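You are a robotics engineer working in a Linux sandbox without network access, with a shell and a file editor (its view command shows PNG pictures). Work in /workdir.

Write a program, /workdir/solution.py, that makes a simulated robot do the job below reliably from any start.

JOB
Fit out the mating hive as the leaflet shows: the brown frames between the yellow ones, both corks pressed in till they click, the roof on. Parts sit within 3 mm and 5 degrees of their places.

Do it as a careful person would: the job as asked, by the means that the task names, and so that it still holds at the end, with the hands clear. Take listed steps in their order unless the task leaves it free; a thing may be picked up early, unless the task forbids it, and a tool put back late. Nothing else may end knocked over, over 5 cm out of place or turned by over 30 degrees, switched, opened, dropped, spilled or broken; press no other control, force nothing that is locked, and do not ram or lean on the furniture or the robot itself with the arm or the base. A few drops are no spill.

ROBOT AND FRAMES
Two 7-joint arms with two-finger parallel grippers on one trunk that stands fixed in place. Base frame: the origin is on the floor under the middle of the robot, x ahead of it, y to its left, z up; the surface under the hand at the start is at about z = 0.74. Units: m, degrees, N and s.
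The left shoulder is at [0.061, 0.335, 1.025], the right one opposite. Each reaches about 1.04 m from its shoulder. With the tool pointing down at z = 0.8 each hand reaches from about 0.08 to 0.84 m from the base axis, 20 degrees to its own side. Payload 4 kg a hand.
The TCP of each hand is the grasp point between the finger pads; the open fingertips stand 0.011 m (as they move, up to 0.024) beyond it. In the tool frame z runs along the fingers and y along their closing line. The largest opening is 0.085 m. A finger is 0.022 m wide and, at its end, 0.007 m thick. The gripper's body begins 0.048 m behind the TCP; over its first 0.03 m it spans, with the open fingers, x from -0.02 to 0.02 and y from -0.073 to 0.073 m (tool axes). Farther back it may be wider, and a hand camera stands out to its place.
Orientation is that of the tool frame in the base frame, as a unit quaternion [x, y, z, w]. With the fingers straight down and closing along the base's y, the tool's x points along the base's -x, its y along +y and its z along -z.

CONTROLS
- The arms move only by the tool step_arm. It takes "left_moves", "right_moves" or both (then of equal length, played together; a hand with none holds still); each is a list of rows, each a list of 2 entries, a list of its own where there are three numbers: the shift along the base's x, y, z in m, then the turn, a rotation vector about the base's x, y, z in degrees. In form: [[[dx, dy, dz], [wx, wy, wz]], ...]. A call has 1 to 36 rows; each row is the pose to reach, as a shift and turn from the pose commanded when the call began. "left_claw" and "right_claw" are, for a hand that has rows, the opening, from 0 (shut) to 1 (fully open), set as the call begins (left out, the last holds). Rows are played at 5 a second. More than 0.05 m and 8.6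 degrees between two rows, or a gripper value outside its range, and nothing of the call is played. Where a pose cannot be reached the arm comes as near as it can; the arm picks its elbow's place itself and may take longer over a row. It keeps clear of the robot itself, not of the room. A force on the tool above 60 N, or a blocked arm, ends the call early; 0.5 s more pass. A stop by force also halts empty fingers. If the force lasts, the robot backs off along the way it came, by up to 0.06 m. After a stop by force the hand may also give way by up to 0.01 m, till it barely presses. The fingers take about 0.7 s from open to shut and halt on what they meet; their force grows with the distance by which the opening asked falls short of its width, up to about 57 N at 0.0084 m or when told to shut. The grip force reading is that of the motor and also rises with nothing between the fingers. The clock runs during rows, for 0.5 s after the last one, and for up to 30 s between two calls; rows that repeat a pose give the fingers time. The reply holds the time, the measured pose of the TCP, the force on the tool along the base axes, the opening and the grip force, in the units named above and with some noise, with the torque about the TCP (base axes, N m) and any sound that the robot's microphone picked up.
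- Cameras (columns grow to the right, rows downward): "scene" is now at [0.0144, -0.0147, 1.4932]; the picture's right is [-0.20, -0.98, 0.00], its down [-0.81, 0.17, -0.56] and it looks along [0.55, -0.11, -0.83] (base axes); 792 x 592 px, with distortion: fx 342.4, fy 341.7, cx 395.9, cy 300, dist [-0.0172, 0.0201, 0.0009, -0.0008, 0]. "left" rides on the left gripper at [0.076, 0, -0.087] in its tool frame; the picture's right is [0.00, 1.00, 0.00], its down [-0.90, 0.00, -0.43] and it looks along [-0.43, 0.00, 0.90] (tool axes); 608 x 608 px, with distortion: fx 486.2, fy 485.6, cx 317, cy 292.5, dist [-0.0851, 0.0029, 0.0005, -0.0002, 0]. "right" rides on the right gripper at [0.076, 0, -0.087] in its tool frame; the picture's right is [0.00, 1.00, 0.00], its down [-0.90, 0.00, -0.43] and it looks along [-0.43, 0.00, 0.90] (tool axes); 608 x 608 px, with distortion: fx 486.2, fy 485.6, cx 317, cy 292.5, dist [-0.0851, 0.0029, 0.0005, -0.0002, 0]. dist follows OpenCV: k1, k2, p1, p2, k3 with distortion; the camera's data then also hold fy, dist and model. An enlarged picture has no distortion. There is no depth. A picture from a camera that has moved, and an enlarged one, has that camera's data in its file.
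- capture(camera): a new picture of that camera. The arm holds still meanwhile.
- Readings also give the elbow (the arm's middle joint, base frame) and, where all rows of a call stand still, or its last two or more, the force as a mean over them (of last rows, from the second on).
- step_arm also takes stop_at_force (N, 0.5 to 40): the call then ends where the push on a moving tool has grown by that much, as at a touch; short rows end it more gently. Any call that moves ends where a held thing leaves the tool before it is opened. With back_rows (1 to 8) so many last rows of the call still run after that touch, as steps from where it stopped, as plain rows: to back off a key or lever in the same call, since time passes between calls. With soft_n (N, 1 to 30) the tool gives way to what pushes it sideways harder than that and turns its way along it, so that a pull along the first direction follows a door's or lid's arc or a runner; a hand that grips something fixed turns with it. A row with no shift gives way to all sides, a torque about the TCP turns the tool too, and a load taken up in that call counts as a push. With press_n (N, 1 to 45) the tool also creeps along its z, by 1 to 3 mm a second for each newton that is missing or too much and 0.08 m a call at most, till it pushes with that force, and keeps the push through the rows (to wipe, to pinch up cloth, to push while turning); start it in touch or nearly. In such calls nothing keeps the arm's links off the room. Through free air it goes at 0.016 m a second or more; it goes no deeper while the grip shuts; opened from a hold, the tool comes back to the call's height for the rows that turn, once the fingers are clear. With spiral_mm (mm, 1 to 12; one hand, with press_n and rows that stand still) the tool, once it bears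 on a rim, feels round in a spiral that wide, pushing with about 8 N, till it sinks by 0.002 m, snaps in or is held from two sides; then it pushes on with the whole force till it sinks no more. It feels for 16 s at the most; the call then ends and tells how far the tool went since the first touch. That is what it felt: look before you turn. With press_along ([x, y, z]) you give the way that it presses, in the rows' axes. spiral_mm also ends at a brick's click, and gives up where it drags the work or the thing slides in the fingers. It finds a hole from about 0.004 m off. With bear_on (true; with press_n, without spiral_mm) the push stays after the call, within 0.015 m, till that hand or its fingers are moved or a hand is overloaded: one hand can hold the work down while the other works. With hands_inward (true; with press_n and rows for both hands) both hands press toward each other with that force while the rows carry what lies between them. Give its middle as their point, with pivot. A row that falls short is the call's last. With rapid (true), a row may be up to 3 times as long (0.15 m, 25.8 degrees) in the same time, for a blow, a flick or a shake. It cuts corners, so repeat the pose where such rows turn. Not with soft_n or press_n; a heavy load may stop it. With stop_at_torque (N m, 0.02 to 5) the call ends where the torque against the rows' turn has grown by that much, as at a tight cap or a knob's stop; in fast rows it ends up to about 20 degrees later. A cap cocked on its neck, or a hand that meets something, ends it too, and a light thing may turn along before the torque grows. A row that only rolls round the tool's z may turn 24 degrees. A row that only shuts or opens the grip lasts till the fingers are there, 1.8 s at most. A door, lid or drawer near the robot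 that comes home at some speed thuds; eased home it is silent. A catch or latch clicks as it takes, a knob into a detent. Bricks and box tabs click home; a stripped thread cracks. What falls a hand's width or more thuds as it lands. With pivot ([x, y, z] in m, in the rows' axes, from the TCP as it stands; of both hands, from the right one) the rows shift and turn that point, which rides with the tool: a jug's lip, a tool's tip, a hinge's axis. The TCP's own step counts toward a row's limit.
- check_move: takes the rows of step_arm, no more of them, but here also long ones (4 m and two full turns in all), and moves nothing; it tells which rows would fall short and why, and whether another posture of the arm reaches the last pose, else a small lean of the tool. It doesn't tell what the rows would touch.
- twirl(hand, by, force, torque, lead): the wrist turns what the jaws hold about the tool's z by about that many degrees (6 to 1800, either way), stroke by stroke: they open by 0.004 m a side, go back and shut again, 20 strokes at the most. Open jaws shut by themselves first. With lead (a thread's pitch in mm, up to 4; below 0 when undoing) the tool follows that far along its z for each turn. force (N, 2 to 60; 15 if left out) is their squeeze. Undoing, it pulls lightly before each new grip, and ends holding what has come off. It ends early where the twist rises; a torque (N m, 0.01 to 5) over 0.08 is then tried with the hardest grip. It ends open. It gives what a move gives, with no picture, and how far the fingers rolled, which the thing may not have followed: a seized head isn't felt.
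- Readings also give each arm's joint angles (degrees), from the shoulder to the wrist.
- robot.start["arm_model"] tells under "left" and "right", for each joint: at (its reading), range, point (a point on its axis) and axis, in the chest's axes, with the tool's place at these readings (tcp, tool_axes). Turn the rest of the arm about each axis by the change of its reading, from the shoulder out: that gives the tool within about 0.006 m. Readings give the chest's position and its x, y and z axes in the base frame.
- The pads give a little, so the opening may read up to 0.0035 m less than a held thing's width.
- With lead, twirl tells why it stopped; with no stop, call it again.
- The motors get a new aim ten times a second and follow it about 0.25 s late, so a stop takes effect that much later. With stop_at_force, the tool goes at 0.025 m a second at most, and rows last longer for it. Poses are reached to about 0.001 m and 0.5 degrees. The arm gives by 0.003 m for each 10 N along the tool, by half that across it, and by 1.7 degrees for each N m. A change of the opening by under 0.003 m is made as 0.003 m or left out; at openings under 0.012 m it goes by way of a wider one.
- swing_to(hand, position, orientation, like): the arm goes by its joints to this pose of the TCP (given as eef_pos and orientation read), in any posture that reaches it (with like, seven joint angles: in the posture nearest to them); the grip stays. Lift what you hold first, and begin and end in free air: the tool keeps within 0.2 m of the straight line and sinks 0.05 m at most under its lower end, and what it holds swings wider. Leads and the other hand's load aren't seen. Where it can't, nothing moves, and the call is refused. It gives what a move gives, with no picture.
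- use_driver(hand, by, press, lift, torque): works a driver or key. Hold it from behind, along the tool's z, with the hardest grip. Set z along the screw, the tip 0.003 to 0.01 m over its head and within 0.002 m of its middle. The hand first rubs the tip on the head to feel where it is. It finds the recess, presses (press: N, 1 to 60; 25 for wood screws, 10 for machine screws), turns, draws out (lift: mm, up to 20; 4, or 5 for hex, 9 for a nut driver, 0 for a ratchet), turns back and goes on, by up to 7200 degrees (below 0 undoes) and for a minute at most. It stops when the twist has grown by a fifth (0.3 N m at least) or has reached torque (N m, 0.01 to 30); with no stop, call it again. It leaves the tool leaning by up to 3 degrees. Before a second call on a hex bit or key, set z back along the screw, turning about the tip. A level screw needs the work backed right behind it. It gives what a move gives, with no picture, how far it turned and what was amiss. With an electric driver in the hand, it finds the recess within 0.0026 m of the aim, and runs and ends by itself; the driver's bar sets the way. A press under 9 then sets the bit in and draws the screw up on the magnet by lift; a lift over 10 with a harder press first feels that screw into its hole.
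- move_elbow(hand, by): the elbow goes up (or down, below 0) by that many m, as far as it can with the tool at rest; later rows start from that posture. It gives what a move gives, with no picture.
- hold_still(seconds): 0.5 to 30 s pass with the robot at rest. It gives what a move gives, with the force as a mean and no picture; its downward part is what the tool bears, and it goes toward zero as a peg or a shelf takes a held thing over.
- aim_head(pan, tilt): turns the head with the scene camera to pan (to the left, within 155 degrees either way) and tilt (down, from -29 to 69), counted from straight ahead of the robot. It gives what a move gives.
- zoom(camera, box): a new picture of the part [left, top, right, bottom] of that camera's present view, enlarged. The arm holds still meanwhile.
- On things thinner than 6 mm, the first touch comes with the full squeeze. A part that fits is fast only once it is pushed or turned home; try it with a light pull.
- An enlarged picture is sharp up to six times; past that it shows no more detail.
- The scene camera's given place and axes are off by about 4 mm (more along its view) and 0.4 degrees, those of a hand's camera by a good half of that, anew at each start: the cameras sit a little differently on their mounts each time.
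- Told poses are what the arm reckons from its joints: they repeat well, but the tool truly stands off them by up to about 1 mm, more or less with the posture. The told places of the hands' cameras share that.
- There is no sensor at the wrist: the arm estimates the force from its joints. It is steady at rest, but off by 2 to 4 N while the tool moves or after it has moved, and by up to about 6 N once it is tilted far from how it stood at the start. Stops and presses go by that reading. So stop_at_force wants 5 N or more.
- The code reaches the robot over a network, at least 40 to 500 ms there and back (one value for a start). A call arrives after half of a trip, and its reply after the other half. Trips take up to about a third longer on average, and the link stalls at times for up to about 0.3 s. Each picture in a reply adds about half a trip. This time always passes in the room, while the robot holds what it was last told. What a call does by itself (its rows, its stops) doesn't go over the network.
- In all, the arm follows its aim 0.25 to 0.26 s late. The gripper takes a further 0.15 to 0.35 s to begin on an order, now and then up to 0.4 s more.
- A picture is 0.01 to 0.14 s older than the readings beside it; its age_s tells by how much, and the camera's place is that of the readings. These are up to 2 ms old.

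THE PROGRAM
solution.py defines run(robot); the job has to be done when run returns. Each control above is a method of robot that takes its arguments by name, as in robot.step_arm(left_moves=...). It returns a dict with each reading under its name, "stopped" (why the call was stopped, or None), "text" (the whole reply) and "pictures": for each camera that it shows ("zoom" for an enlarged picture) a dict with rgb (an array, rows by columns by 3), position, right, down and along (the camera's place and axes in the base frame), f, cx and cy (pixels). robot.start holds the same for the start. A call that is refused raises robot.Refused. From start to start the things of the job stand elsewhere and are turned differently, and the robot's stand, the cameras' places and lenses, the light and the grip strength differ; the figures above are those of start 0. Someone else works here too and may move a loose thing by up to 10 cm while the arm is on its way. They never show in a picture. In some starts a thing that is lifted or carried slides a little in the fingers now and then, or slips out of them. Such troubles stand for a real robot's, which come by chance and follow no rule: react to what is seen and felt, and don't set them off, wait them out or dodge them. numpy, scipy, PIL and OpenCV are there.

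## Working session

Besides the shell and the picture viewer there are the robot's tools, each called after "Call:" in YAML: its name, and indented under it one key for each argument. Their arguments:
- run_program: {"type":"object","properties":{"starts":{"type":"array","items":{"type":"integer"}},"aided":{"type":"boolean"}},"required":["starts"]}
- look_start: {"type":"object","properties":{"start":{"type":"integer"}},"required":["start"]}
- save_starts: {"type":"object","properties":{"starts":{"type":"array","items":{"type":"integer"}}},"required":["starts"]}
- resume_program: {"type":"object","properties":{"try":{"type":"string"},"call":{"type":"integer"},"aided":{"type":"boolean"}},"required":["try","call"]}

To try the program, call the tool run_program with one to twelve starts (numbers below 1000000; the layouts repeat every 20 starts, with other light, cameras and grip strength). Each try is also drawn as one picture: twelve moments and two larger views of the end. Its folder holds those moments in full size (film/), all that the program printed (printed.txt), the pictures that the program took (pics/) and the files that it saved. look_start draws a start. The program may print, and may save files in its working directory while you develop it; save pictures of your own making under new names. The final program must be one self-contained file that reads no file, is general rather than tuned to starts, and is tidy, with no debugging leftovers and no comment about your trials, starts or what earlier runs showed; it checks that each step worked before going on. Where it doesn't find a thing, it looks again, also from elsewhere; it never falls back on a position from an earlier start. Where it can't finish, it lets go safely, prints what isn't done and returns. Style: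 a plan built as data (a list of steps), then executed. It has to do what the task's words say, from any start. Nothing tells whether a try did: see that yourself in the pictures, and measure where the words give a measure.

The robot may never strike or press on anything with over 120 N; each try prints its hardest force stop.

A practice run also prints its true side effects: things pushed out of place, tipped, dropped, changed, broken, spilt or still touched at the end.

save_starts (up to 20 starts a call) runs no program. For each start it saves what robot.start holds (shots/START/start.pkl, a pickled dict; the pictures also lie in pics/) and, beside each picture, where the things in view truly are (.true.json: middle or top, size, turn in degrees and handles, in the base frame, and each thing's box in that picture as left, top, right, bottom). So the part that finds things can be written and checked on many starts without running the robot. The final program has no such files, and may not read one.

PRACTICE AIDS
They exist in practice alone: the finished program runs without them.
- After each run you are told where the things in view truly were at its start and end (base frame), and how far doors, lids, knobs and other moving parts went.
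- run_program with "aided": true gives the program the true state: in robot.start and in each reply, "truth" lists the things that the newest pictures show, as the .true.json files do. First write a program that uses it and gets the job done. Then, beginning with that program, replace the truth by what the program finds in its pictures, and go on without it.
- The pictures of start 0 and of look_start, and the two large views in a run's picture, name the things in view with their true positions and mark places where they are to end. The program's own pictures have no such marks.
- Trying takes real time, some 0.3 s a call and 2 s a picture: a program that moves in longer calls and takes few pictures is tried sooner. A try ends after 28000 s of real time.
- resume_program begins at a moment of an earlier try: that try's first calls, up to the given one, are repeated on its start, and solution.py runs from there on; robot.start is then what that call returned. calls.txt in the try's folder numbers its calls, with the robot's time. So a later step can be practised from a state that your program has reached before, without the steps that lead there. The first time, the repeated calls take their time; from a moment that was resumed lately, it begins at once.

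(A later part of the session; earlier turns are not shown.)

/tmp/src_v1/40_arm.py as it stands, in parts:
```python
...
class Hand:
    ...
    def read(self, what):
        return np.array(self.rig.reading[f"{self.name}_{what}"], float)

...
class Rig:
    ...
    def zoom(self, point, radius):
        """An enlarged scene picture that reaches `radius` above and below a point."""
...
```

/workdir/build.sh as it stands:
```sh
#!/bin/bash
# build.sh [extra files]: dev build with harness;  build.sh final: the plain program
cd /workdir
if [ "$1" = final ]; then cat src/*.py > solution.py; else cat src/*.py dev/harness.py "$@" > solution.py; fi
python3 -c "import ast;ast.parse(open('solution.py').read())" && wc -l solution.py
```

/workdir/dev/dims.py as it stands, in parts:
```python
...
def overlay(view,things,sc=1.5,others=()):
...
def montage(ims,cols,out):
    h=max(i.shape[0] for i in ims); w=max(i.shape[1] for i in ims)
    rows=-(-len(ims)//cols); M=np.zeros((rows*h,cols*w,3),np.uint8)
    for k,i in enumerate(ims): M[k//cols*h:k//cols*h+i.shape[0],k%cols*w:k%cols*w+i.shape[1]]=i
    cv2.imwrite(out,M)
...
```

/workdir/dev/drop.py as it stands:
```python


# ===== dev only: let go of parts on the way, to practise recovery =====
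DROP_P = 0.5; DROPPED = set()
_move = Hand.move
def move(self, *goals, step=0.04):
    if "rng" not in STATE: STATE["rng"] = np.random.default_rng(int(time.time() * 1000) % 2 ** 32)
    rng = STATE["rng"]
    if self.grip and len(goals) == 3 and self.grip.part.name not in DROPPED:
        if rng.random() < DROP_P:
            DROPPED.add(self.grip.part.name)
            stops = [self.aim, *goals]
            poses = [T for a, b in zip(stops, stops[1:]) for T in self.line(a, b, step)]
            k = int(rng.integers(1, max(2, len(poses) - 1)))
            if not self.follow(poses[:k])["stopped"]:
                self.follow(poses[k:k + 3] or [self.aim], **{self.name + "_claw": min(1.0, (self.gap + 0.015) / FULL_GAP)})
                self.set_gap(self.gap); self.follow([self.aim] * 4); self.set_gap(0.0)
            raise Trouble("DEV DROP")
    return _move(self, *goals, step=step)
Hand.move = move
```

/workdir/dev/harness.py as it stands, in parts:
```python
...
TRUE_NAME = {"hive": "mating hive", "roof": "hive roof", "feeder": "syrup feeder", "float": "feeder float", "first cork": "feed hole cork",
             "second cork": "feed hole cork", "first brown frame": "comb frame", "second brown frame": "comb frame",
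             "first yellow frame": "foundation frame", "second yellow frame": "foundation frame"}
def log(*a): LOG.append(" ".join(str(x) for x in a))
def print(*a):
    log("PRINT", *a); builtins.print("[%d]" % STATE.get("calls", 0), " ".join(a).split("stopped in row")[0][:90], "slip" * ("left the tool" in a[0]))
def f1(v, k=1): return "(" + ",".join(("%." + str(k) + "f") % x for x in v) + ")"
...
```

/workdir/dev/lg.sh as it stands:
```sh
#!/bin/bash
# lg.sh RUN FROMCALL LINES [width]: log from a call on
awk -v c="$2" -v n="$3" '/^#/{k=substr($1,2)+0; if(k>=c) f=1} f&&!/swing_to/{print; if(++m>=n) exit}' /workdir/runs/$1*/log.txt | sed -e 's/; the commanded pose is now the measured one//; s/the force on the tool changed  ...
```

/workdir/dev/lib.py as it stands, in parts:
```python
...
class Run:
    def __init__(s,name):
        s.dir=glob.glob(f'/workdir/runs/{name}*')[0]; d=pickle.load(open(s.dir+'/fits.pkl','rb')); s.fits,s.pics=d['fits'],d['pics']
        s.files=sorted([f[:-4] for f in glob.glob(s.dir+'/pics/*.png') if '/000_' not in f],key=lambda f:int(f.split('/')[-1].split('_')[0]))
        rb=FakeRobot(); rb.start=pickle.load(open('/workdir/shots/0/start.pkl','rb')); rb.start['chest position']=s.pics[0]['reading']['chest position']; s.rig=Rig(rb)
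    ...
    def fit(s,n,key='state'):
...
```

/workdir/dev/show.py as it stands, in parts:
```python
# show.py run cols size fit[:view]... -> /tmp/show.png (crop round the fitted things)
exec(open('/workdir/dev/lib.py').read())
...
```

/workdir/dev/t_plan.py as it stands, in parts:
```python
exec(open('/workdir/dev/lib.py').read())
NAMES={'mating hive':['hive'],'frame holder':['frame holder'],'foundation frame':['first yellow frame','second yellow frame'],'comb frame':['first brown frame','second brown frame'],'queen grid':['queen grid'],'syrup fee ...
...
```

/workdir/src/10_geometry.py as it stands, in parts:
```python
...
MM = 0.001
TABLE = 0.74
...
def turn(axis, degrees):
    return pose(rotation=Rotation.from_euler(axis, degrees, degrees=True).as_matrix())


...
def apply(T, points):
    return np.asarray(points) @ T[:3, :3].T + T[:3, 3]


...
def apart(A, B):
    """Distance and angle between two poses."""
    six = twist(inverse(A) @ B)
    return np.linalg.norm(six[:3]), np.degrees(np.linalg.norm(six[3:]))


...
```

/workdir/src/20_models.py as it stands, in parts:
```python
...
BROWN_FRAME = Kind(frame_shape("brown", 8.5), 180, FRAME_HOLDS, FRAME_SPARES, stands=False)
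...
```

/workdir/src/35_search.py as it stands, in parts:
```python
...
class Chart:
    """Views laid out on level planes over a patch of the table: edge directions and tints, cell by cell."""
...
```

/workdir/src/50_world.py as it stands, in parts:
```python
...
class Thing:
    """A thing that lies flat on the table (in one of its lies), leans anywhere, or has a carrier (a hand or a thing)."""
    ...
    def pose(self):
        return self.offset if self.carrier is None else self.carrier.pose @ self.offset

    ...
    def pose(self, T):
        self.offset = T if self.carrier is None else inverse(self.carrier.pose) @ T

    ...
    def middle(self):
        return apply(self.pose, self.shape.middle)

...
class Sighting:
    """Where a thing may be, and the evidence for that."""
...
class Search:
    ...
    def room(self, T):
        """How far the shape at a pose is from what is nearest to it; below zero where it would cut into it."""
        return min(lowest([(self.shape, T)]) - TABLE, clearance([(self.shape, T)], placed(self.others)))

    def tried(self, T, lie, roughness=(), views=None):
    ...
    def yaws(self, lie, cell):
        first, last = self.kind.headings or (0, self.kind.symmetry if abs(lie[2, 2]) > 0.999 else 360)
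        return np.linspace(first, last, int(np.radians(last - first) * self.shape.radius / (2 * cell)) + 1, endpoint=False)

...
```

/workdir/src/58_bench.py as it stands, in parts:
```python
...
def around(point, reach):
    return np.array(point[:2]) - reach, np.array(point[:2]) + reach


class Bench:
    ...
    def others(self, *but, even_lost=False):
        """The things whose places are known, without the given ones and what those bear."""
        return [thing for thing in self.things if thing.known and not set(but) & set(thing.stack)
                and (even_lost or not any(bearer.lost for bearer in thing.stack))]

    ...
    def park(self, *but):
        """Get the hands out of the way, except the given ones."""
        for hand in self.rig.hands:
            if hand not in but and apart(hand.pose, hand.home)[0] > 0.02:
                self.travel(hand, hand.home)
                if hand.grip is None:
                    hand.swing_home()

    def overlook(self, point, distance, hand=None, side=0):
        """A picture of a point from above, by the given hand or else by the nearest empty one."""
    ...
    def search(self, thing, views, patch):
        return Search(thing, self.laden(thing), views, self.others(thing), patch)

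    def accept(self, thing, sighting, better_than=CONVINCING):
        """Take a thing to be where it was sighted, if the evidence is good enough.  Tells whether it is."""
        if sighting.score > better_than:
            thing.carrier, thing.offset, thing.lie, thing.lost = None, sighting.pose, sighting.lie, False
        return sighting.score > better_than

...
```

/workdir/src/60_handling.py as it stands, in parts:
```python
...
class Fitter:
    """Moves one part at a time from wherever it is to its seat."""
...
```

Call:
run_program:
  starts: [1,3,11,12]
  aided: true

```text
start 1: the program ran to its end; ended at 1071 s after 375 calls; force stops 0; side effects: none; picture: runs/013_start1/film.png
truly, at the start (base frame, m): mating hive middle [0.454, -0.032, 0.802], turned -83.0 degrees; foundation frame middle [0.564, 0.249, 0.811], turned -86.0 degrees; comb frame middle [0.557, 0.349, 0.811], turned -86.0 degrees; comb frame middle [0.561, 0.299, 0.811], turned -86.0 degrees; foundation frame middle [0.568, 0.2, 0.811], turned -86.0 degrees; queen grid middle [0.571, 0.158, 0.807], turned -86.0 degrees; syrup feeder middle [0.481, 0.492, 0.79], turned -91.0 degrees; feeder float middle [0.343, 0.391, 0.791], turned 136.0 degrees; entrance gate middle [0.374, 0.28, 0.745], turned -69.0 degrees; crown board middle [0.665, -0.368, 0.752], turned 83.0 degrees; hive roof middle [0.377, -0.335, 0.781], turned -102.0 degrees; feed hole cork middle [0.29, 0.012, 0.751], turned -106.0 degrees; feed hole cork middle [0.303, -0.088, 0.751], turned 44.0 degrees; gate rest middle [0.36, 0.165, 0.753], turned -90.0 degrees; frame holder middle [0.564, 0.259, 0.802], turned -86.0 degrees
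truly, at the end (base frame, m): mating hive middle [0.488, -0.02, 0.802], turned -84.0 degrees; foundation frame middle [0.564, 0.249, 0.811], turned -86.0 degrees; comb frame middle [0.557, 0.349, 0.811], turned -86.0 degrees; comb frame middle [0.561, 0.299, 0.811], turned -86.0 degrees; foundation frame middle [0.568, 0.2, 0.811], turned -86.0 degrees; queen grid middle [0.502, -0.003, 0.755], turned 97.0 degrees; syrup feeder middle [0.481, 0.492, 0.79], turned -91.0 degrees; feeder float middle [0.343, 0.391, 0.791], turned 136.0 degrees; entrance gate middle [0.416, 0.003, 0.783], turned -84.0 degrees; crown board middle [0.665, -0.368, 0.752], turned 83.0 degrees; hive roof middle [0.377, -0.335, 0.781], turned -102.0 degrees; feed hole cork middle [0.29, 0.012, 0.751], turned -106.0 degrees; feed hole cork middle [0.303, -0.088, 0.751], turned 44.0 degrees
[98] queen grid: DEV DROP 
[111] queen grid: no hand can bring it to its place 
[135] queen grid: the fingers did not close on it 
[149] queen grid: the fingers did not close on it 
[163] queen grid: the fingers did not close on it 
[171] queen grid: it lies elsewhere than was thought 
[183] queen grid: the fingers did not close on it 
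[191] queen grid: it lies elsewhere than was thought 
[203] queen grid: the fingers did not close on it 
[216] queen grid: the fingers did not close on it 
[229] queen grid: the fingers did not close on it 
[242] queen grid: the fingers did not close on it 
[256] queen grid: the fingers did not close on it 
[280] queen grid: the queen grid is not where it was 
[301] queen grid: the queen grid is not where it was 
[350] queen grid: the fingers did not close on it 
[363] queen grid: the fingers did not close on it 
[372] queen grid: the queen grid is not where it was 
[375] Not done: queen grid, feeder, float, first brown frame, second brown frame, first yellow f

start 3: the program ran to its end; ended at 991 s after 406 calls; force stops 0; side effects: none; picture: runs/013_start3/film.png
truly, at the start (base frame, m): mating hive middle [0.451, -0.072, 0.802], turned -91.0 degrees; foundation frame middle [0.593, 0.232, 0.811], turned -87.0 degrees; comb frame middle [0.587, 0.332, 0.811], turned -87.0 degrees; comb frame middle [0.59, 0.282, 0.811], turned -87.0 degrees; foundation frame middle [0.596, 0.182, 0.811], turned -87.0 degrees; queen grid middle [0.599, 0.14, 0.807], turned -87.0 degrees; syrup feeder middle [0.327, 0.403, 0.79], turned 151.0 degrees; feeder float middle [0.359, 0.244, 0.791], turned 109.0 degrees; entrance gate middle [0.296, -0.014, 0.745], turned 148.0 degrees; crown board middle [0.712, -0.339, 0.752], turned -180.0 degrees; hive roof middle [0.36, -0.377, 0.781], turned -90.0 degrees; feed hole cork middle [0.276, -0.085, 0.751], turned -83.0 degrees; feed hole cork middle [0.301, -0.185, 0.751], turned -121.0 degrees; frame holder middle [0.593, 0.242, 0.802], turned -87.0 degrees; gate rest middle [0.36, 0.115, 0.753],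 turned -90.0 degrees; leaflet middle [0.819, 0.001, 0.873], turned -85.0 degrees
truly, at the end (base frame, m): mating hive middle [0.451, -0.073, 0.802], turned -92.0 degrees; foundation frame middle [0.597, 0.234, 0.811], turned -86.0 degrees; comb frame middle [0.59, 0.334, 0.811], turned -86.0 degrees; comb frame middle [0.593, 0.284, 0.811], turned -86.0 degrees; foundation frame middle [0.6, 0.184, 0.811], turned -86.0 degrees; queen grid middle [0.518, 0.1, 0.765], turned -176.0 degrees; syrup feeder middle [0.327, 0.403, 0.79], turned 151.0 degrees; feeder float middle [0.359, 0.244, 0.791], turned 109.0 degrees; entrance gate middle [0.383, -0.041, 0.783], turned -92.0 degrees; crown board middle [0.712, -0.339, 0.752], turned -180.0 degrees; hive roof middle [0.36, -0.377, 0.781], turned -90.0 degrees; feed hole cork middle [0.276, -0.085, 0.751], turned -83.0 degrees; feed hole cork middle [0.301, -0.185, 0.751], turned -121.0 degrees
[101] queen grid: DEV DROP 
[128] queen grid: the fingers did not close on it 
[144] queen grid: the fingers did not close on it 
[157] queen grid: the fingers met something on their way down 
[168] queen grid: it lies elsewhere than was thought 
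[182] queen grid: the right hand was stopped on its way up ( slip
[206] queen grid: the fingers did not close on it 
[221] queen grid: the fingers did not close on it 
[237] queen grid: the fingers did not close on it 
[250] queen grid: the fingers did not close on it 
[265] queen grid: the fingers did not close on it 
[280] queen grid: the fingers did not close on it 
[293] queen grid: the fingers did not close on it 
[308] queen grid: the fingers did not close on it 
[323] queen grid: the fingers did not close on it 
[336] queen grid: the fingers did not close on it 
[351] queen grid: the fingers did not close on it 
[364] queen grid: the fingers did not close on it 
[379] queen grid: the fingers did not close on it 
[392] queen grid: the fingers did not close on it 
[403] queen grid: the fingers met something on their way down 
[406] Not done: queen grid, feeder, float, first brown frame, second brown frame, first yellow f

start 11: the program ran to its end; ended at 3364 s after 742 calls; force stops 0; side effects: none; picture: runs/013_start11/film.png
truly, at the start (base frame, m): mating hive middle [0.427, 0.097, 0.802], turned -89.0 degrees; foundation frame middle [0.534, 0.357, 0.811], turned -100.0 degrees; comb frame middle [0.551, 0.456, 0.811], turned -100.0 degrees; comb frame middle [0.542, 0.406, 0.811], turned -100.0 degrees; foundation frame middle [0.525, 0.308, 0.811], turned -100.0 degrees; queen grid middle [0.518, 0.267, 0.807], turned -100.0 degrees; syrup feeder middle [0.354, 0.568, 0.79], turned -22.0 degrees; feeder float middle [0.278, 0.349, 0.791], turned -41.0 degrees; entrance gate middle [0.277, 0.154, 0.745], turned -125.0 degrees; crown board middle [0.642, -0.15, 0.752], turned -175.0 degrees; hive roof middle [0.314,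 -0.238, 0.781], turned -95.0 degrees; feed hole cork middle [0.233, 0.07, 0.751], turned -75.0 degrees; feed hole cork middle [0.287, -0.008, 0.751], turned -82.0 degrees; frame holder middle [0.535, 0.367, 0.802], turned -100.0 degrees; gate rest middle [0.31, 0.265, 0.753], turned -90.0 degrees; beeswax cake middle [0.82, 0.58, 0.76], turned -90.0 degrees
truly, at the end (base frame, m): mating hive middle [0.428, 0.097, 0.802], turned -89.0 degrees; foundation frame middle [0.534, 0.357, 0.811], turned -100.0 degrees; comb frame middle [0.443, 0.145, 0.811], turned 91.0 degrees; comb frame middle [0.345, 0.224, 0.811], turned -27.0 degrees; foundation frame middle [0.525, 0.308, 0.811], turned -100.0 degrees; queen grid middle [0.445, 0.05, 0.807], turned -89.0 degrees; syrup feeder middle [0.445, 0.019, 0.802], turned -89.0 degrees; feeder float middle [0.445, 0.018, 0.807], turned -88.0 degrees; entrance gate middle [0.359, 0.126, 0.783], turned -89.0 degrees; crown board middle [0.642, -0.15, 0.752], turned -175.0 degrees; hive roof middle [0.314, -0.238, 0.781], turned -95.0 degrees; feed hole cork middle [0.233, 0.07, 0.751], turned -75.0 degrees; feed hole cork middle [0.287, -0.008, 0.751], turned -82.0 degrees
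[74] entrance gate: DEV DROP 
[194] float: DEV DROP 
[233] float: the float is not where it was 
[262] first brown frame: DEV DROP 
[331] second brown frame: DEV DROP 
[384] second brown frame: no hand can bring it to its place 
[407] second brown frame: the right hand did not get where it should (out of reach) 
[416] second brown frame: no hand can bring it to its place 
[475] second brown frame: the second brown frame is not where it was 
[530] second brown frame: no hand can bring it to its place 
[545] second brown frame: the second brown frame is not where it was 
[555] second brown frame: no hand can bring it to its place 
[607] second brown frame: no hand can bring it to its place 
[622] second brown frame: the second brown frame is not where it was 
[638] second brown frame: the second brown frame is not where it was 
[648] second brown frame: no hand can bring it to its place 
[742] Not done: second brown frame, first yellow frame, second yellow frame, crown board, first

start 12: the program ran to its end; ended at 1033 s after 282 calls; force stops 0; side effects: none; picture: runs/013_start12/film.png
truly, at the start (base frame, m): mating hive middle [0.587, -0.077, 0.802], turned -85.0 degrees; foundation frame middle [0.692, 0.208, 0.811], turned -70.0 degrees; comb frame middle [0.657, 0.302, 0.811], turned -70.0 degrees; comb frame middle [0.675, 0.255, 0.811], turned -70.0 degrees; foundation frame middle [0.709, 0.161, 0.811], turned -70.0 degrees; queen grid middle [0.723, 0.122, 0.807], turned -70.0 degrees; syrup feeder middle [0.454, 0.215, 0.79], turned -77.0 degrees; feeder float middle [0.42, 0.023, 0.791], turned 24.0 degrees; entrance gate middle [0.441, 0.354, 0.745], turned 8.0 degrees; crown board middle [0.695, -0.421, 0.752], turned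 94.0 degrees; hive roof middle [0.496, -0.367, 0.781], turned -92.0 degrees; feed hole cork middle [0.446, -0.047, 0.751], turned 24.0 degrees; feed hole cork middle [0.385, -0.135, 0.751], turned -155.0 degrees; gate rest middle [0.46, 0.115, 0.753], turned -90.0 degrees; frame holder middle [0.688, 0.218, 0.802], turned -70.0 degrees
truly, at the end (base frame, m): mating hive middle [0.588, -0.077, 0.802], turned -85.0 degrees; foundation frame middle [0.692, 0.208, 0.811], turned -70.0 degrees; comb frame middle [0.657, 0.302, 0.811], turned -70.0 degrees; comb frame middle [0.675, 0.255, 0.811], turned -70.0 degrees; foundation frame middle [0.709, 0.161, 0.811], turned -70.0 degrees; queen grid middle [0.606, -0.105, 0.777], turned 5.0 degrees; syrup feeder middle [0.454, 0.215, 0.79], turned -77.0 degrees; feeder float middle [0.42, 0.023, 0.791], turned 24.0 degrees; entrance gate middle [0.517, -0.054, 0.783], turned -85.0 degrees; crown board middle [0.695, -0.421, 0.752], turned 94.0 degrees; hive roof middle [0.496, -0.367, 0.781], turned -92.0 degrees; feed hole cork middle [0.446, -0.047, 0.751], turned 24.0 degrees; feed hole cork middle [0.385, -0.135, 0.751], turned -155.0 degrees
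[100] queen grid: DEV DROP 
[110] queen grid: no hand can bring it to its place 
[125] queen grid: the queen grid is not where it was 
[140] queen grid: the queen grid is not where it was 
[155] queen grid: the queen grid is not where it was 
[170] queen grid: the queen grid is not where it was 
[186] queen grid: the queen grid is not where it was 
[203] queen grid: the queen grid is not where it was 
[217] queen grid: the queen grid is not where it was 
[231] queen grid: the queen grid is not where it was 
[254] queen grid: the fingers did not close on it 
[267] queen grid: the fingers did not close on it 
[279] queen grid: the fingers did not close on it 
[282] Not done: queen grid, feeder, float, first brown frame, second brown frame, first yellow f
```

```bash
cd /workdir && export OMP_NUM_THREADS=1 OPENBLAS_NUM_THREADS=1 && cat > dev/pics.py <<'EOF'
# pics.py cols size RUN:CALL ... -> /tmp/show.png
exec(open('/workdir/dev/lib.py').read())
cols,size=int(sys.argv[1]),int(sys.argv[2]); ims=[]
for a in sys.argv[3:]:
    r,c=a.split(':'); R=Run(r); i=min(range(len(R.pics)),key=lambda i:abs(R.pics[i]['call']-int(c)))
    im=cv2.imread(R.files[i]+'.png'); k=size/max(im.shape[:2]); im=cv2.resize(im,None,fx=k,fy=k,interpolation=cv2.INTER_AREA); cv2.putText(im,r[4:]+' #%d'%R.pics[i]['call'],(4,14),0,0.5,(0,255,255),1); ims.append(im)
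montage(ims,cols,'/tmp/show.png')
EOF
sed -i "s#s.dir=glob.glob(f'/workdir/runs/{name}\*')\[0\]#s.dir=sorted(glob.glob(f'/workdir/runs/{name}*'))[0]#" dev/lib.py; sed -i 's#runs/$1\*/log#runs/$1/log#' dev/lg.sh
python3 dev/pics.py 4 450 013_start1:109 013_start3:112 013_start12:109 013_start11:345 013_start1:133 013_start3:126 013_start12:252 013_start11:383; for r in 1 3 12; do dev/lg.sh 013_start$r 98 60 150 | grep -v "^#" | head -22; echo; done
```

```text
PRINT queen grid: DEV DROP
===== queen grid cpu 33
   search49 at queen grid 0.21 (479,-71,807) yaw -83 up(-0.01,-0.02,1.00) e(10.0,-55.8,51.6)/-0.1 0.1s
   search49 at queen grid 0.00  0.0s
   search49 on_table queen grid 0.27 (365,-246,743) yaw -103 up(-1.00,-0.00,0.02) e(-103.7,-230.7,-11.9)/-19.8 2.3s
   search49 on_table queen grid 0.22 (573,2,795) yaw 2 up(0.00,0.00,-1.00) e(103.7,17.2,40.0)/85.0 2.3s
   search49 anyhow queen grid 0.34 (485,5,826) yaw 8 up(0.67,-0.74,-0.03) e(15.5,20.1,71.3)/-88.8 17.7s
   search49 anyhow queen grid 0.17 (576,-22,808) yaw 6 up(0.00,0.98,0.20) e(107.3,-7.4,53.1)/88.5 16.9s
   search50 at queen grid 0.20 (480,-71,811) yaw -83 up(-0.03,-0.07,1.00) e(10.6,-56.2,56.2)/-0.0 0.2s
   search50 at queen grid 0.34 (487,5,823) yaw 8 up(0.67,-0.74,-0.05) e(18.2,20.0,67.6)/-88.8 0.1s
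   search50 on_table queen grid 0.26 (488,39,799) yaw 97 up(-0.00,1.00,-0.00) e(19.1,54.2,44.0)/0.2 3.1s
   search50 anyhow queen grid 0.00  12.4s
===== queen grid cpu 89
PRINT queen grid: no hand can bring it to its place
===== queen grid cpu 193
   search51 at queen grid 0.39 (478,-71,807) yaw -82 up(-0.01,-0.01,1.00) e(9.4,-56.5,51.6)/0.6 0.1s
   search51 at queen grid 0.00  0.0s
   search51 on_table queen grid 0.27 (547,5,795) yaw -174 up(0.00,0.00,-1.00) e(78.2,20.1,40.0)/89.5 2.4s
   search51 on_table queen grid 0.22 (571,14,795) yaw -176 up(-0.00,0.00,-1.00) e(101.6,29.1,40.1)/87.2 2.4s
   search51 anyhow queen grid 0.29 (512,-1,799) yaw -175 up(-0.52,-0.19,-0.83) e(42.8,14.3,44.3)/87.8 13.6s
   search51 anyhow queen grid 0.43 (443,-36,808) yaw 7 up(-0.28,-0.05,-0.96) e(-25.8,-20.6,53.5)/89.6 14.0s
   search52 at queen grid 0.25 (474,-72,810) yaw -83 up(-0.02,-0.02,1.00) e(4.8,-57.0,55.0)/0.3 0.2s

PRINT queen grid: DEV DROP
===== queen grid cpu 34
   search44 at queen grid 0.00  0.1s
   search44 at queen grid 0.00  0.0s
   search44 on_table queen grid 0.38 (460,53,795) yaw 100 up(0.00,-0.00,1.00) e(-54.9,-47.3,27.0)/64.2 2.7s
   search44 on_table queen grid 0.20 (571,-1,799) yaw -179 up(-0.00,1.00,0.00) e(55.9,-100.7,30.8)/-35.2 2.6s
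   search44 anyhow queen grid 0.85 (514,100,768) yaw 36 up(-0.95,0.20,0.25) e(-0.6,0.3,-0.5)/0.2 17.4s
   search45 at queen grid 0.00  0.2s
   search45 at queen grid 0.81 (515,100,767) yaw 37 up(-0.95,0.20,0.25) e(-0.5,0.2,-0.7)/0.6 0.1s
   search45 on_table queen grid 0.40 (513,72,799) yaw 83 up(-0.00,1.00,-0.00) e(-2.2,-27.9,30.7)/47.4 3.7s
===== queen grid cpu 61
  > take queen grid right cost 5.2 (0, 35, 104) tilt 19 strain 1.6 crowd 0.6 drop 0 swivel 0
   fit46 tol1.5 queen grid 0.77 mv1.1/1.2 e(0.6,0.4,-0.8)/-0.5
   fit47 tol1.5 queen grid 0.82 mv1.1/0.9 e(0.3,1.3,-0.5)/-3.1
PRINT queen grid: the fingers did not close on it
===== queen grid cpu 62
  > take queen grid left cost 5.5 (0, 35, 104) tilt 18 strain 1.7 crowd 0.7 drop 0 swivel 0
   fit48 tol1.5 queen grid 0.71 mv3.3/0.4 e(-0.5,-0.1,-1.9)/1.7
   fit49 tol1.5 queen grid 0.65 mv1.5/1.6 e(-0.9,-0.7,-0.6)/-3.1
PRINT queen grid: the fingers did not close on it
===== queen grid cpu 62
  > take queen grid right cost 5.5 (0, 35, 104) tilt 18 strain 2.0 crowd 0.5 drop 0 swivel 0

PRINT queen grid: DEV DROP
===== queen grid cpu 35
   search51 at queen grid 0.13 (602,-124,813) yaw -83 up(0.06,0.03,1.00) e(-3.6,-19.0,36.2)/-88.1 0.1s
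   search51 at queen grid 0.00  0.0s
   search51 on_table queen grid 0.22 (702,-90,799) yaw 179 up(-0.00,1.00,-0.00) e(96.1,15.0,21.9)/-6.3 2.4s
   search51 on_table queen grid 0.30 (540,-293,743) yaw 177 up(-1.00,0.00,0.02) e(-66.2,-187.6,-33.9)/-7.9 2.1s
   search51 anyhow queen grid 0.40 (622,-98,837) yaw -179 up(-0.70,-0.71,0.04) e(15.9,7.3,59.6)/-4.4 18.1s
   search51 anyhow queen grid 0.39 (569,-83,838) yaw -175 up(0.30,-0.95,-0.02) e(-37.4,22.2,60.8)/0.1 15.2s
   search52 at queen grid 0.13 (603,-122,813) yaw -85 up(-0.00,0.03,1.00) e(-3.3,-16.8,35.9)/-89.9 0.2s
   search52 at queen grid 0.36 (621,-99,835) yaw 178 up(-0.69,-0.72,0.00) e(14.9,5.5,57.7)/-7.4 0.1s
   search52 on_table queen grid 0.00  2.8s
   search52 anyhow queen grid 0.73 (606,-105,777) yaw 6 up(-0.92,0.40,-0.01) e(0.2,-0.2,-0.1)/1.2 13.6s
===== queen grid cpu 90
PRINT queen grid: no hand can bring it to its place
===== queen grid cpu 144
   search53 at queen grid 0.11 (602,-122,813) yaw -85 up(-0.01,0.03,1.00) e(-3.7,-16.9,36.3)/-89.9 0.1s
   search53 at queen grid 0.00  0.0s
   search53 on_table queen grid 0.24 (702,-89,799) yaw 178 up(-0.00,1.00,-0.00) e(95.8,16.4,22.0)/-6.7 2.3s
   search53 on_table queen grid 0.21 (701,-69,795) yaw -177 up(-0.00,-0.00,1.00) e(95.2,35.7,18.0)/-1.7 2.2s
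   search53 anyhow queen grid 0.42 (655,-55,846) yaw -5 up(0.07,-0.20,0.98) e(48.8,49.7,69.0)/-10.3 13.9s
   search53 anyhow queen grid 0.34 (569,-76,835) yaw -175 up(0.33,-0.94,-0.02) e(-36.8,29.0,58.1)/0.0 13.8s
   search54 at queen grid 0.13 (602,-124,813) yaw -88 up(-0.01,0.03,1.00) e(-3.5,-19.4,36.2)/87.3 0.2s
```

View /tmp/show.png

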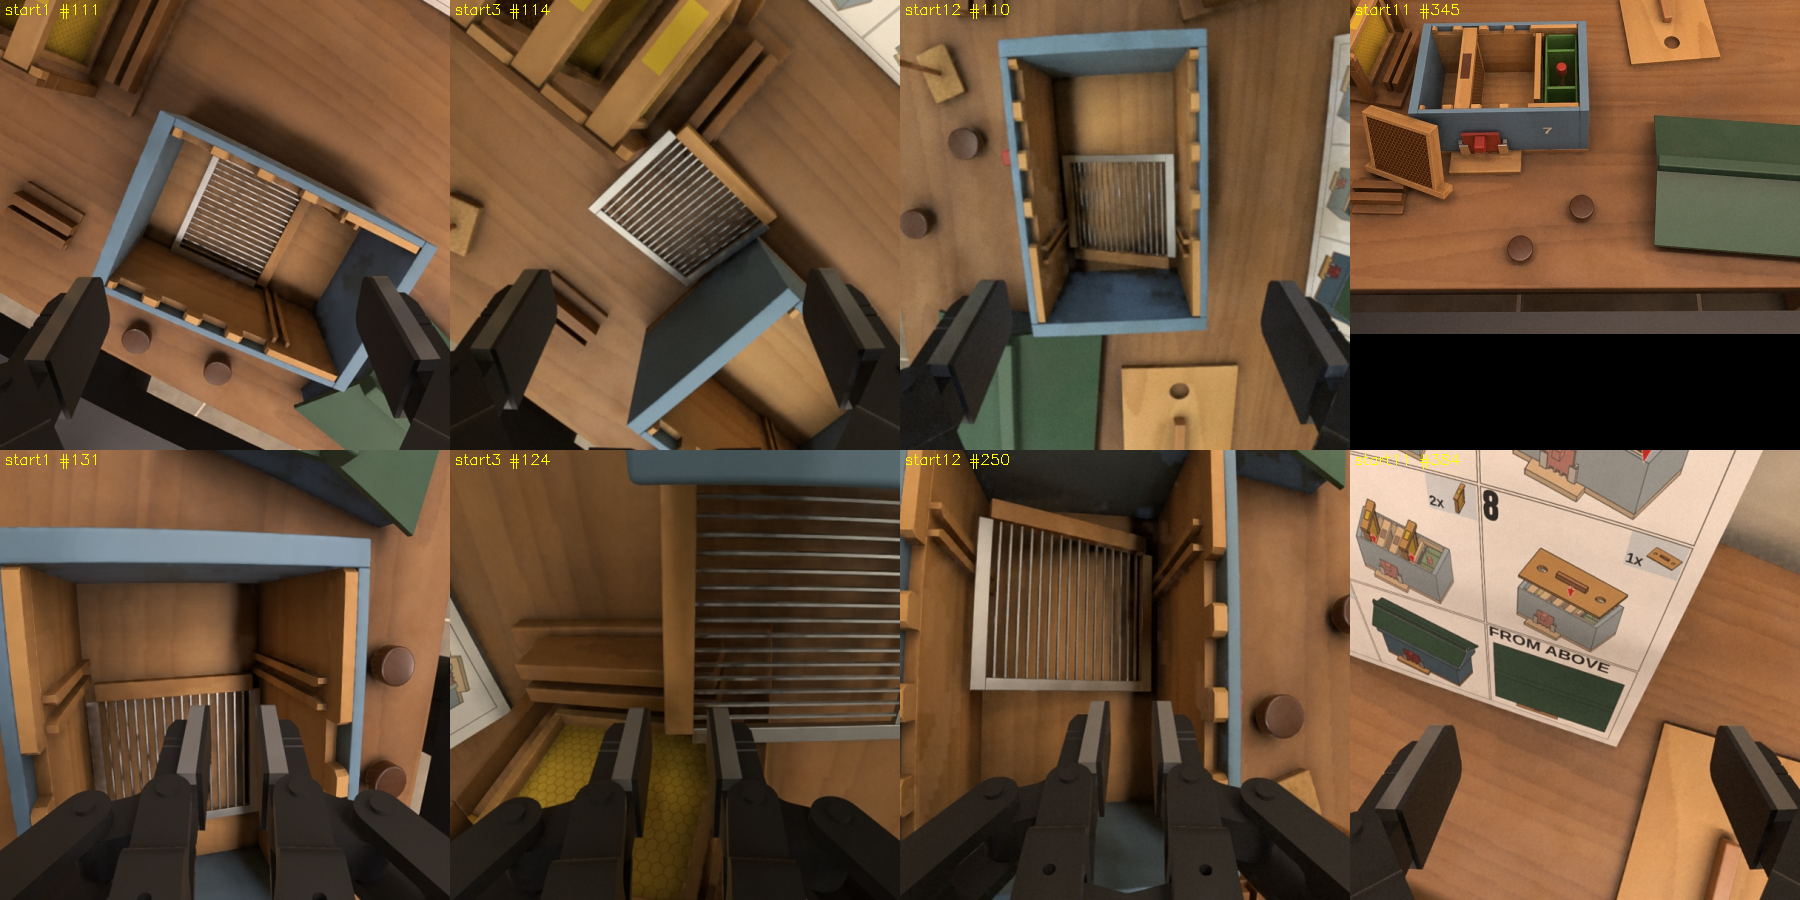

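```bash
cd /workdir && dev/lg.sh 013_start3 120 400 170 | grep -E "claw=0.0|take|PRINT|force=8.0.*gap(19|2)" | cut -c1-150 | head -24; echo; dev/lg.sh 013_start1 120 400 170 | grep -E "claw=0.0|take|slide|fit" | cut -c1-150 | head -24; echo;  dev/lg.sh 013_start11 331 400 170 | grep -v "^#" | cut -c1-150 | head -24
```

```text
#121 t319 R n36 d(1.6,1.3,-123.1) force=8.0 at(551,124,835) err(-0.2,0.7,-0.6) 0.2deg F(1,-1,0) gap19.4 j(34,50,-18,75,25,42,-153)
#122 t320 R n2 d(0.1,-0.1,-2.8) force=8.0 at(552,124,833) err(0.5,0.7,0.1) 0.2deg F(0,1,-2) gap19.4
#125 t326 R n16 d(5.6,5.2,-23.3) force=8.0 at(556,128,812) err(-0.6,-0.5,2.6) 0.3deg F(-3,-0,1) gap20.2
#126 t327 R n1 d(0.0,0.0,0.0) claw=0.0 at(558,128,812) err(0.8,0.3,1.9) 0.3deg F(2,-1,3) gap0.0
PRINT queen grid: the fingers did not close on it
  > take queen grid left cost 5.5 (0, 35, 104) tilt 18 strain 1.7 crowd 0.7 drop 0 swivel 0
#136 t354 L n36 d(-2.3,-1.3,-124.2) force=8.0 at(549,123,833) err(0.3,0.1,-0.3) 0.5deg F(-1,-0,1) gap20.2 j(34,39,3,97,23,39,-136)
#137 t355 L n1 d(-0.1,-0.0,-1.4) force=8.0 at(548,123,831) err(-0.6,0.1,-0.5) 0.2deg F(-1,0,1) gap20.2
#140 t361 L n17 d(6.2,4.5,-22.9) force=8.0 at(554,126,812) err(-0.6,-0.9,3.1) 0.3deg F(-4,0,7) gap20.5
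#141 t362 L n1 d(0.0,0.0,0.0) claw=0.0 at(556,126,813) err(1.8,-1.4,4.7) 0.3deg F(-2,-0,8) gap0.0
PRINT queen grid: the fingers did not close on it
  > take queen grid right cost 5.5 (0, 35, 104) tilt 18 strain 2.0 crowd 0.5 drop 0 swivel 0
#152 t391 R n36 d(0.1,8.2,-126.0) force=8.0 at(547,132,830) err(-0.5,-0.1,-0.6) 0.5deg F(-0,1,1) gap20.2 j(42,52,-12,70,26,47,-155)
#153 t392 R n3 d(0.1,0.3,-4.3) force=8.0 at(548,132,826) err(0.7,-0.3,-0.0) 0.5deg F(0,2,-1) gap20.2
#156 t398 R n17 d(8.1,2.2,-21.6) force=8.0 at(554,134,811) err(-2.1,-0.2,6.9) 0.1deg F(1,-0,0) gap20.2 STOP row 17 (right hand): force; the commanded 
PRINT queen grid: the fingers met something on their way down
  > take queen grid left cost 5.8 (0, 35, 104) tilt 17 strain 1.7 crowd 1.1 drop 0 swivel 0
#165 t423 L n36 d(-4.4,-1.0,-124.1) force=8.0 at(543,62,822) err(0.4,-0.1,-0.0) 0.3deg F(-0,-0,1) gap20.2 j(41,39,8,101,19,26,-140)
#166 t424 L n1 d(-0.1,0.0,-1.5) force=8.0 at(542,62,821) err(0.2,-0.0,0.6) 0.3deg F(-0,-0,1) gap20.2
PRINT queen grid: it lies elsewhere than was thought
  > take queen grid right cost 5.4 (0, 35, 104) tilt 22 strain 1.9 crowd 0.1 drop 0 swivel 0
#176 t450 R n36 d(-0.0,0.5,-125.4) force=8.0 at(542,124,840) err(-0.3,0.0,0.3) 0.2deg F(1,1,-2) gap20.2 j(34,48,-24,82,45,39,8)
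#177 t451 R n2 d(0.1,0.0,-3.0) force=8.0 at(542,124,836) err(-0.2,0.0,-0.2) 0.2deg F(-1,1,-2) gap20.2
#180 t457 R n18 d(8.4,5.6,-25.2) force=8.0 at(550,129,812) err(0.3,-0.5,0.5) 0.2deg F(-0,1,-1) gap20.2

  > take queen grid left cost 4.0 (0, 50, 8) tilt 21 strain 1.0 crowd 0.0 drop 0 swivel 0
   fit53 tol1.5 queen grid 0.48 mv3.2/1.2 e(-23.2,-16.3,56.9)/89.5
   fit54 tol4 queen grid 0.47 mv4.1/3.8 e(-23.6,-14.5,55.6)/85.8
   fit55 tol1.5 queen grid 0.56 mv2.3/1.4 e(-22.3,-15.8,59.0)/89.8
#133 t414 L n1 d(0.0,0.0,0.0) claw=0.0 at(467,-72,876) err(0.2,-0.1,0.3) 0.1deg F(-1,-0,2) gap0.0
  > take queen grid right cost 4.0 (0, 0, 4) tilt 19 strain 1.0 crowd 0.0 drop 0 swivel 0
   fit56 tol1.5 queen grid 0.56 mv3.9/0.8 e(-21.8,-13.8,62.3)/89.7
   fit57 tol1.5 queen grid 0.51 mv4.6/3.0 e(-21.3,-14.8,66.7)/-89.8
   fit58 tol4 queen grid 0.52 mv3.2/4.9 e(-21.8,-12.9,65.4)/-89.7
#147 t447 R n1 d(0.0,0.0,0.0) claw=0.0 at(465,-34,884) err(-0.1,-0.1,-0.0) 0.3deg F(1,1,1) gap0.0
  > take queen grid left cost 4.1 (0, 50, 8) tilt 19 strain 1.0 crowd 0.0 drop 0 swivel 0
   fit59 tol1.5 queen grid 0.44 mv2.4/0.9 e(-21.0,-14.8,66.6)/-89.8
   fit60 tol4 queen grid 0.47 mv3.5/3.0 e(-22.5,-14.6,68.3)/89.9
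   fit61 tol1.5 queen grid 0.54 mv3.3/1.6 e(-23.3,-12.0,66.5)/89.8
   fit62 tol4 queen grid 0.58 mv5.3/3.7 e(-19.5,-18.2,65.9)/89.6
#161 t477 L n1 d(0.0,0.0,0.0) claw=0.0 at(456,15,889) err(-0.1,0.6,0.9) 0.3deg F(-2,-1,2) gap0.0
  > take queen grid left cost 4.0 (0, 50, 8) tilt 25 strain 1.0 crowd 0.0 drop 0 swivel 0
   fit63 tol1.5 queen grid 0.22 mv0.8/1.3 e(-18.8,-18.6,66.1)/-89.8
   fit64 tol4 queen grid 0.42 mv1.1/7.7 e(-19.9,-18.2,65.0)/82.4
   fit65 tol1.5 queen grid 0.51 mv1.9/3.2 e(-20.1,-19.2,63.4)/79.5
   fit66 tol4 queen grid 0.50 mv2.1/2.4 e(-20.6,-19.6,63.5)/80.6
  > take queen grid left cost 4.1 (0, 0, 4) tilt 16 strain 1.0 crowd 0.0 drop 0 swivel 0
   fit67 tol1.5 queen grid 0.42 mv1.2/3.6 e(-19.0,-18.8,63.4)/76.7
   fit68 tol4 queen grid 0.48 mv1.9/3.8 e(-20.0,-17.3,63.3)/76.7

PRINT second brown frame: DEV DROP
===== second brown frame cpu 159
   search106 at second brown frame 0.00  0.2s
   search106 at second brown frame 0.00  0.0s
   search106 on_table second brown frame 0.15 (441,368,791) yaw 174 up(0.00,-0.00,1.00) e(96.1,144.5,-19.9)/21.5 2.1s
   search106 on_table second brown frame 0.29 (542,121,791) yaw -1 up(-0.00,0.00,-1.00) e(99.1,-24.2,-19.8)/88.5 2.1s
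   search106 anyhow second brown frame 0.23 (436,364,866) yaw -5 up(0.37,-0.64,-0.67) e(91.4,140.1,54.7)/21.5 15.0s
   search106 anyhow second brown frame 0.00  20.5s
   search107 at second brown frame 0.00  0.2s
   search107 at second brown frame 0.27 (543,120,790) yaw 1 up(-0.03,-0.01,-1.00) e(99.5,-24.9,-21.4)/89.8 0.1s
   search107 on_table second brown frame 0.23 (543,124,791) yaw 179 up(0.00,-0.00,-1.00) e(99.7,-21.0,-20.0)/88.1 3.0s
   search107 anyhow second brown frame 0.18 (544,144,835) yaw 1 up(-0.23,0.97,-0.05) e(100.9,-1.0,24.3)/89.7 14.4s
   search108 on_table second brown frame 0.31 (192,-148,791) yaw 176 up(-0.00,0.00,-1.00) e(-250.5,-293.2,-19.9)/84.6 4.4s
   search109 at second brown frame 0.00  0.0s
   search109 at second brown frame 0.00  0.0s
   search109 on_table second brown frame 0.22 (180,-282,791) yaw 180 up(-0.00,-0.00,1.00) e(-263.2,-427.3,-20.0)/88.9 1.8s
   search109 on_table second brown frame 0.26 (192,-135,791) yaw -0 up(0.00,-0.00,-1.00) e(-250.8,-279.6,-19.5)/88.6 1.8s
   search109 anyhow second brown frame 0.24 (160,-7,806) yaw -1 up(0.19,-0.18,-0.97) e(-185.0,-231.3,-4.6)/26.3 14.6s
   search109 anyhow second brown frame 0.00  15.2s
   search110 at second brown frame 0.00  0.0s
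   search110 at second brown frame 0.00  0.1s
   search110 on_table second brown frame 0.24 (196,-168,791) yaw -5 up(0.00,0.00,-1.00) e(-247.2,-312.9,-19.9)/84.5 2.6s
   search110 anyhow second brown frame 0.00  12.1s
   search111 at second brown frame 0.00  0.1s
```

```bash
cd /workdir && export OMP_NUM_THREADS=1 OPENBLAS_NUM_THREADS=1 && dev/lg.sh 013_start11 331 2000 170 | grep "search" | awk '$6>0.4' | cut -c1-150 | head -5; cat > /tmp/t.py <<'EOF'
exec(open('/workdir/dev/lib.py').read())
R=Run('013_start11'); print([(-l[2,:3]).round(2) for l in BROWN_FRAME.lies])
true=[f for F in R.fits[106:] for f in F.get('found',[]) if f[1]>0.45][0][2]; print(true.round(3))
b,th,V=R.fit(106); p=th[0]; s=b.search(p,V,R.fits[106]['patch']); print(R.fits[106]['patch'])
print('true',s.tried(true,None,(4,)).score,[s.tried(true,None,(4,),[v]).score for v in V], s.room(true))
for v in V:
    cell=max(2*MM,p.shape.radius/16); ch=Chart([v],s.novelties,s.patch,p.shape,cell)
    H=sorted([h for lie in p.kind.attitudes for z in (0,0.042,0.084,0.126) for h in ch.search(lie,TABLE+z,s.yaws(lie,cell),2)],key=lambda h:-h[0])
    near=[(i,round(h[0],2),round(1000*np.linalg.norm(apply(h[1],p.shape.middle)-apply(true,p.shape.middle))),round(min(apart(h[1]@a,true)[1] for a in p.kind.turns))) for i,h in enumerate(H)]
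    print(len(H),near[:3],near[80],[n for n in near if n[2]<25 and n[3]<25][:5])
ims=[]
for v in V:
    p.offset=true; p.carrier=None; ims.append(overlay(v,[p],1,[t for t in b.things if t is not p]))
montage(ims,2,'/tmp/show.png')
EOF
python3 /tmp/t.py 2>&1 | tail -12 | cut -c1-400
```

```text
   search116 anyhow second brown frame 0.46 (776,16,821) yaw -1 up(-0.50,0.87,0.03) e(333.4,-129.5,10.4)/88.2 12.9s
   search133 anyhow second brown frame 0.51 (778,13,814) yaw -12 up(-0.47,0.87,0.12) e(335.5,-132.1,2.8)/76.6 14.2s
   search146 on_table second brown frame 0.41 (784,7,750) yaw -96 up(-1.00,0.00,0.01) e(341.3,-137.6,-61.5)/-6.5 2.9s
   search146 anyhow second brown frame 0.46 (776,15,821) yaw -2 up(-0.50,0.86,0.04) e(333.4,-129.6,10.3)/87.1 15.8s
   search148 anyhow second brown frame 0.42 (861,16,872) yaw -8 up(0.52,0.85,-0.02) e(417.6,-129.3,60.6)/81.2 14.0s
[array([-0., -0., -1.]), array([ 1.  , -0.  , -0.01]), array([ 0., -0.,  1.]), array([-0.  , -0.99, -0.13])]
[[ 0.866  0.5    0.004  0.776]
 [-0.013  0.03  -0.999  0.067]
 [-0.5    0.866  0.032  0.82 ]
 [ 0.     0.     0.     1.   ]]
(array([ 0.26792091, -0.01678439]), array([0.66792091, 0.38321561]))
true 0.18764959036430395 [np.float64(0.18764959036430395), 0.0] -0.0005757621812037123
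864 [(0, np.float32(0.67), 477, 98), (1, np.float32(0.65), 488, 98), (2, np.float32(0.64), 481, 91)] (80, np.float32(0.59), 474, 109) []
864 [(0, np.float32(0.79), 264, 156), (1, np.float32(0.79), 257, 156), (2, np.float32(0.78), 260, 156)] (80, np.float32(0.72), 272, 92) []
```

View /tmp/show.png

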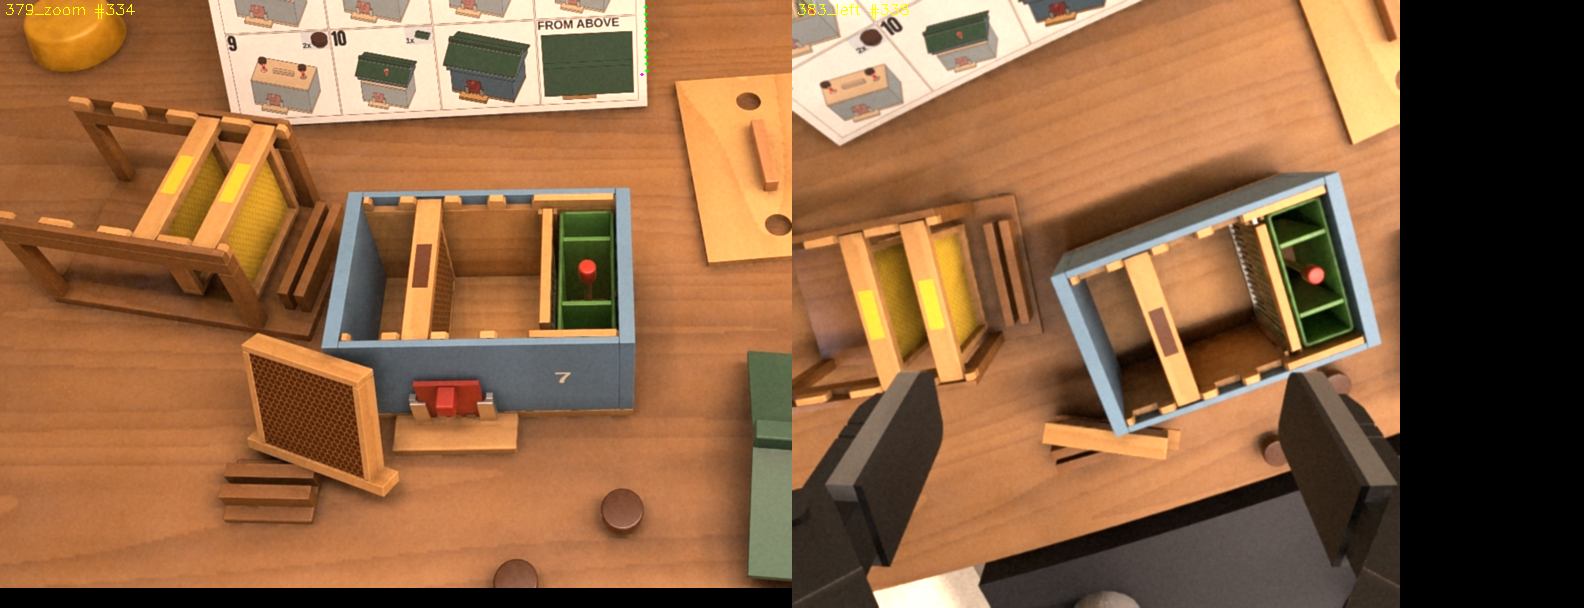

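```bash
cd /workdir && export OMP_NUM_THREADS=1 OPENBLAS_NUM_THREADS=1 && cat > dev/dataset.py <<'EOF'


# ===== dev only: record pictures of dropped parts with their true poses =====
SKIPPED = set(); BEFORE = {}; SAMPLES = []
_fitted = Thing.fitted
Thing.fitted = property(lambda t: t.name in SKIPPED or _fitted.fget(t))
def true_candidates(part, x):
    out = []; c = np.cos(np.radians(x.get("tilt", 0)))
    for roll in range(-180, 180, 3):
        for pitch in range(-90, 91, 3):
            R = turn("z", x["yaw"]) @ turn("y", pitch) @ turn("x", roll)
            if abs(np.degrees(np.arccos(R[2, 2].clip(-1, 1))) - x.get("tilt", 0)) < 1.8:
                T = pose(x["centre"]) @ R @ pose(-part.shape.middle)
                if all(apart(T, U)[1] > 7 for U in out): out.append(T)
    return out
def record(fitter, part):
    b, rig = fitter.bench, fitter.rig
    guess = np.array([*part.middle[:2], TABLE + 0.04]); b.park()
    before, where, old = BEFORE[part.name]
    after = rig.zoom(where, 0.3); tr = list(TRUTH["now"]); scene = rig.zoom(guess, 0.25); tr += TRUTH["now"]
    hand = b.overlook(guess, 0.46); tr += TRUTH["now"]
    rest = [t for t in b.others(part) if t.kind is part.kind]
    c = [x for x in tr if x["name"] == TRUE_NAME.get(part.name, part.name) and all(np.linalg.norm(t.middle - x["centre"]) > 0.008 for t in rest)]
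    SKIPPED.add(part.name)
    if not c or c[-1]["centre"][2] < 0.7:
        log("SAMPLE", part.name, "not seen", c); return
    x = c[-1]; close = [b.overlook(np.array(x["centre"]), 0.26 + part.shape.radius / 2, side=s) for s in (70, -50)]
    s = b.search(part, [scene, hand] + close, around(guess, 0.2))
    best = max((s.tried(T, None, (4,)) for T in true_candidates(part, x)), default=Sighting())
    log("SAMPLE", part.name, x, "%.2f" % best.score, f1(guess / MM, 0))
    SAMPLES.append(dict(name=part.name, fit=s.number, before=before.index, after=after.index, old=old, truth=x, pose=best.pose, score=best.score, guess=guess,
                        haunts=[t.pose @ o for t, o in part.haunts]))
    pickle.dump(SAMPLES, open("samples.pkl", "wb"))
    b.accept(part, best, 0.0)
_advance2 = Fitter.advance
def advance(self, part):
    global DROP_P
    DROP_P = 0.6
    while part.seat.base.name in SKIPPED:
        part.seat.base, part.seat.offset = part.seat.base.seat.base, part.seat.base.seat.offset @ part.seat.offset; part.doomed = True
    if part.seat.covers and part.seat.covers.name in SKIPPED: part.seat.covers = None
    if getattr(part, "doomed", False): DROP_P = 1.0
    if part.name not in BEFORE:
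        self.bench.park(); where = (part.middle + part.seat.pose[:3, 3]) / 2
        BEFORE[part.name] = (self.rig.zoom(where, 0.3), where, part.pose)
    part.moves = getattr(part, "moves", 0) + 1
    if part.lost and (part.name in DROPPED or part.moves > 2): return record(self, part)
    if part.moves > 6: SKIPPED.add(part.name); return
    _advance2(self, part)
Fitter.advance = advance
EOF
./build.sh dev/drop.py dev/dataset.py
```

```text
2417 solution.py
```

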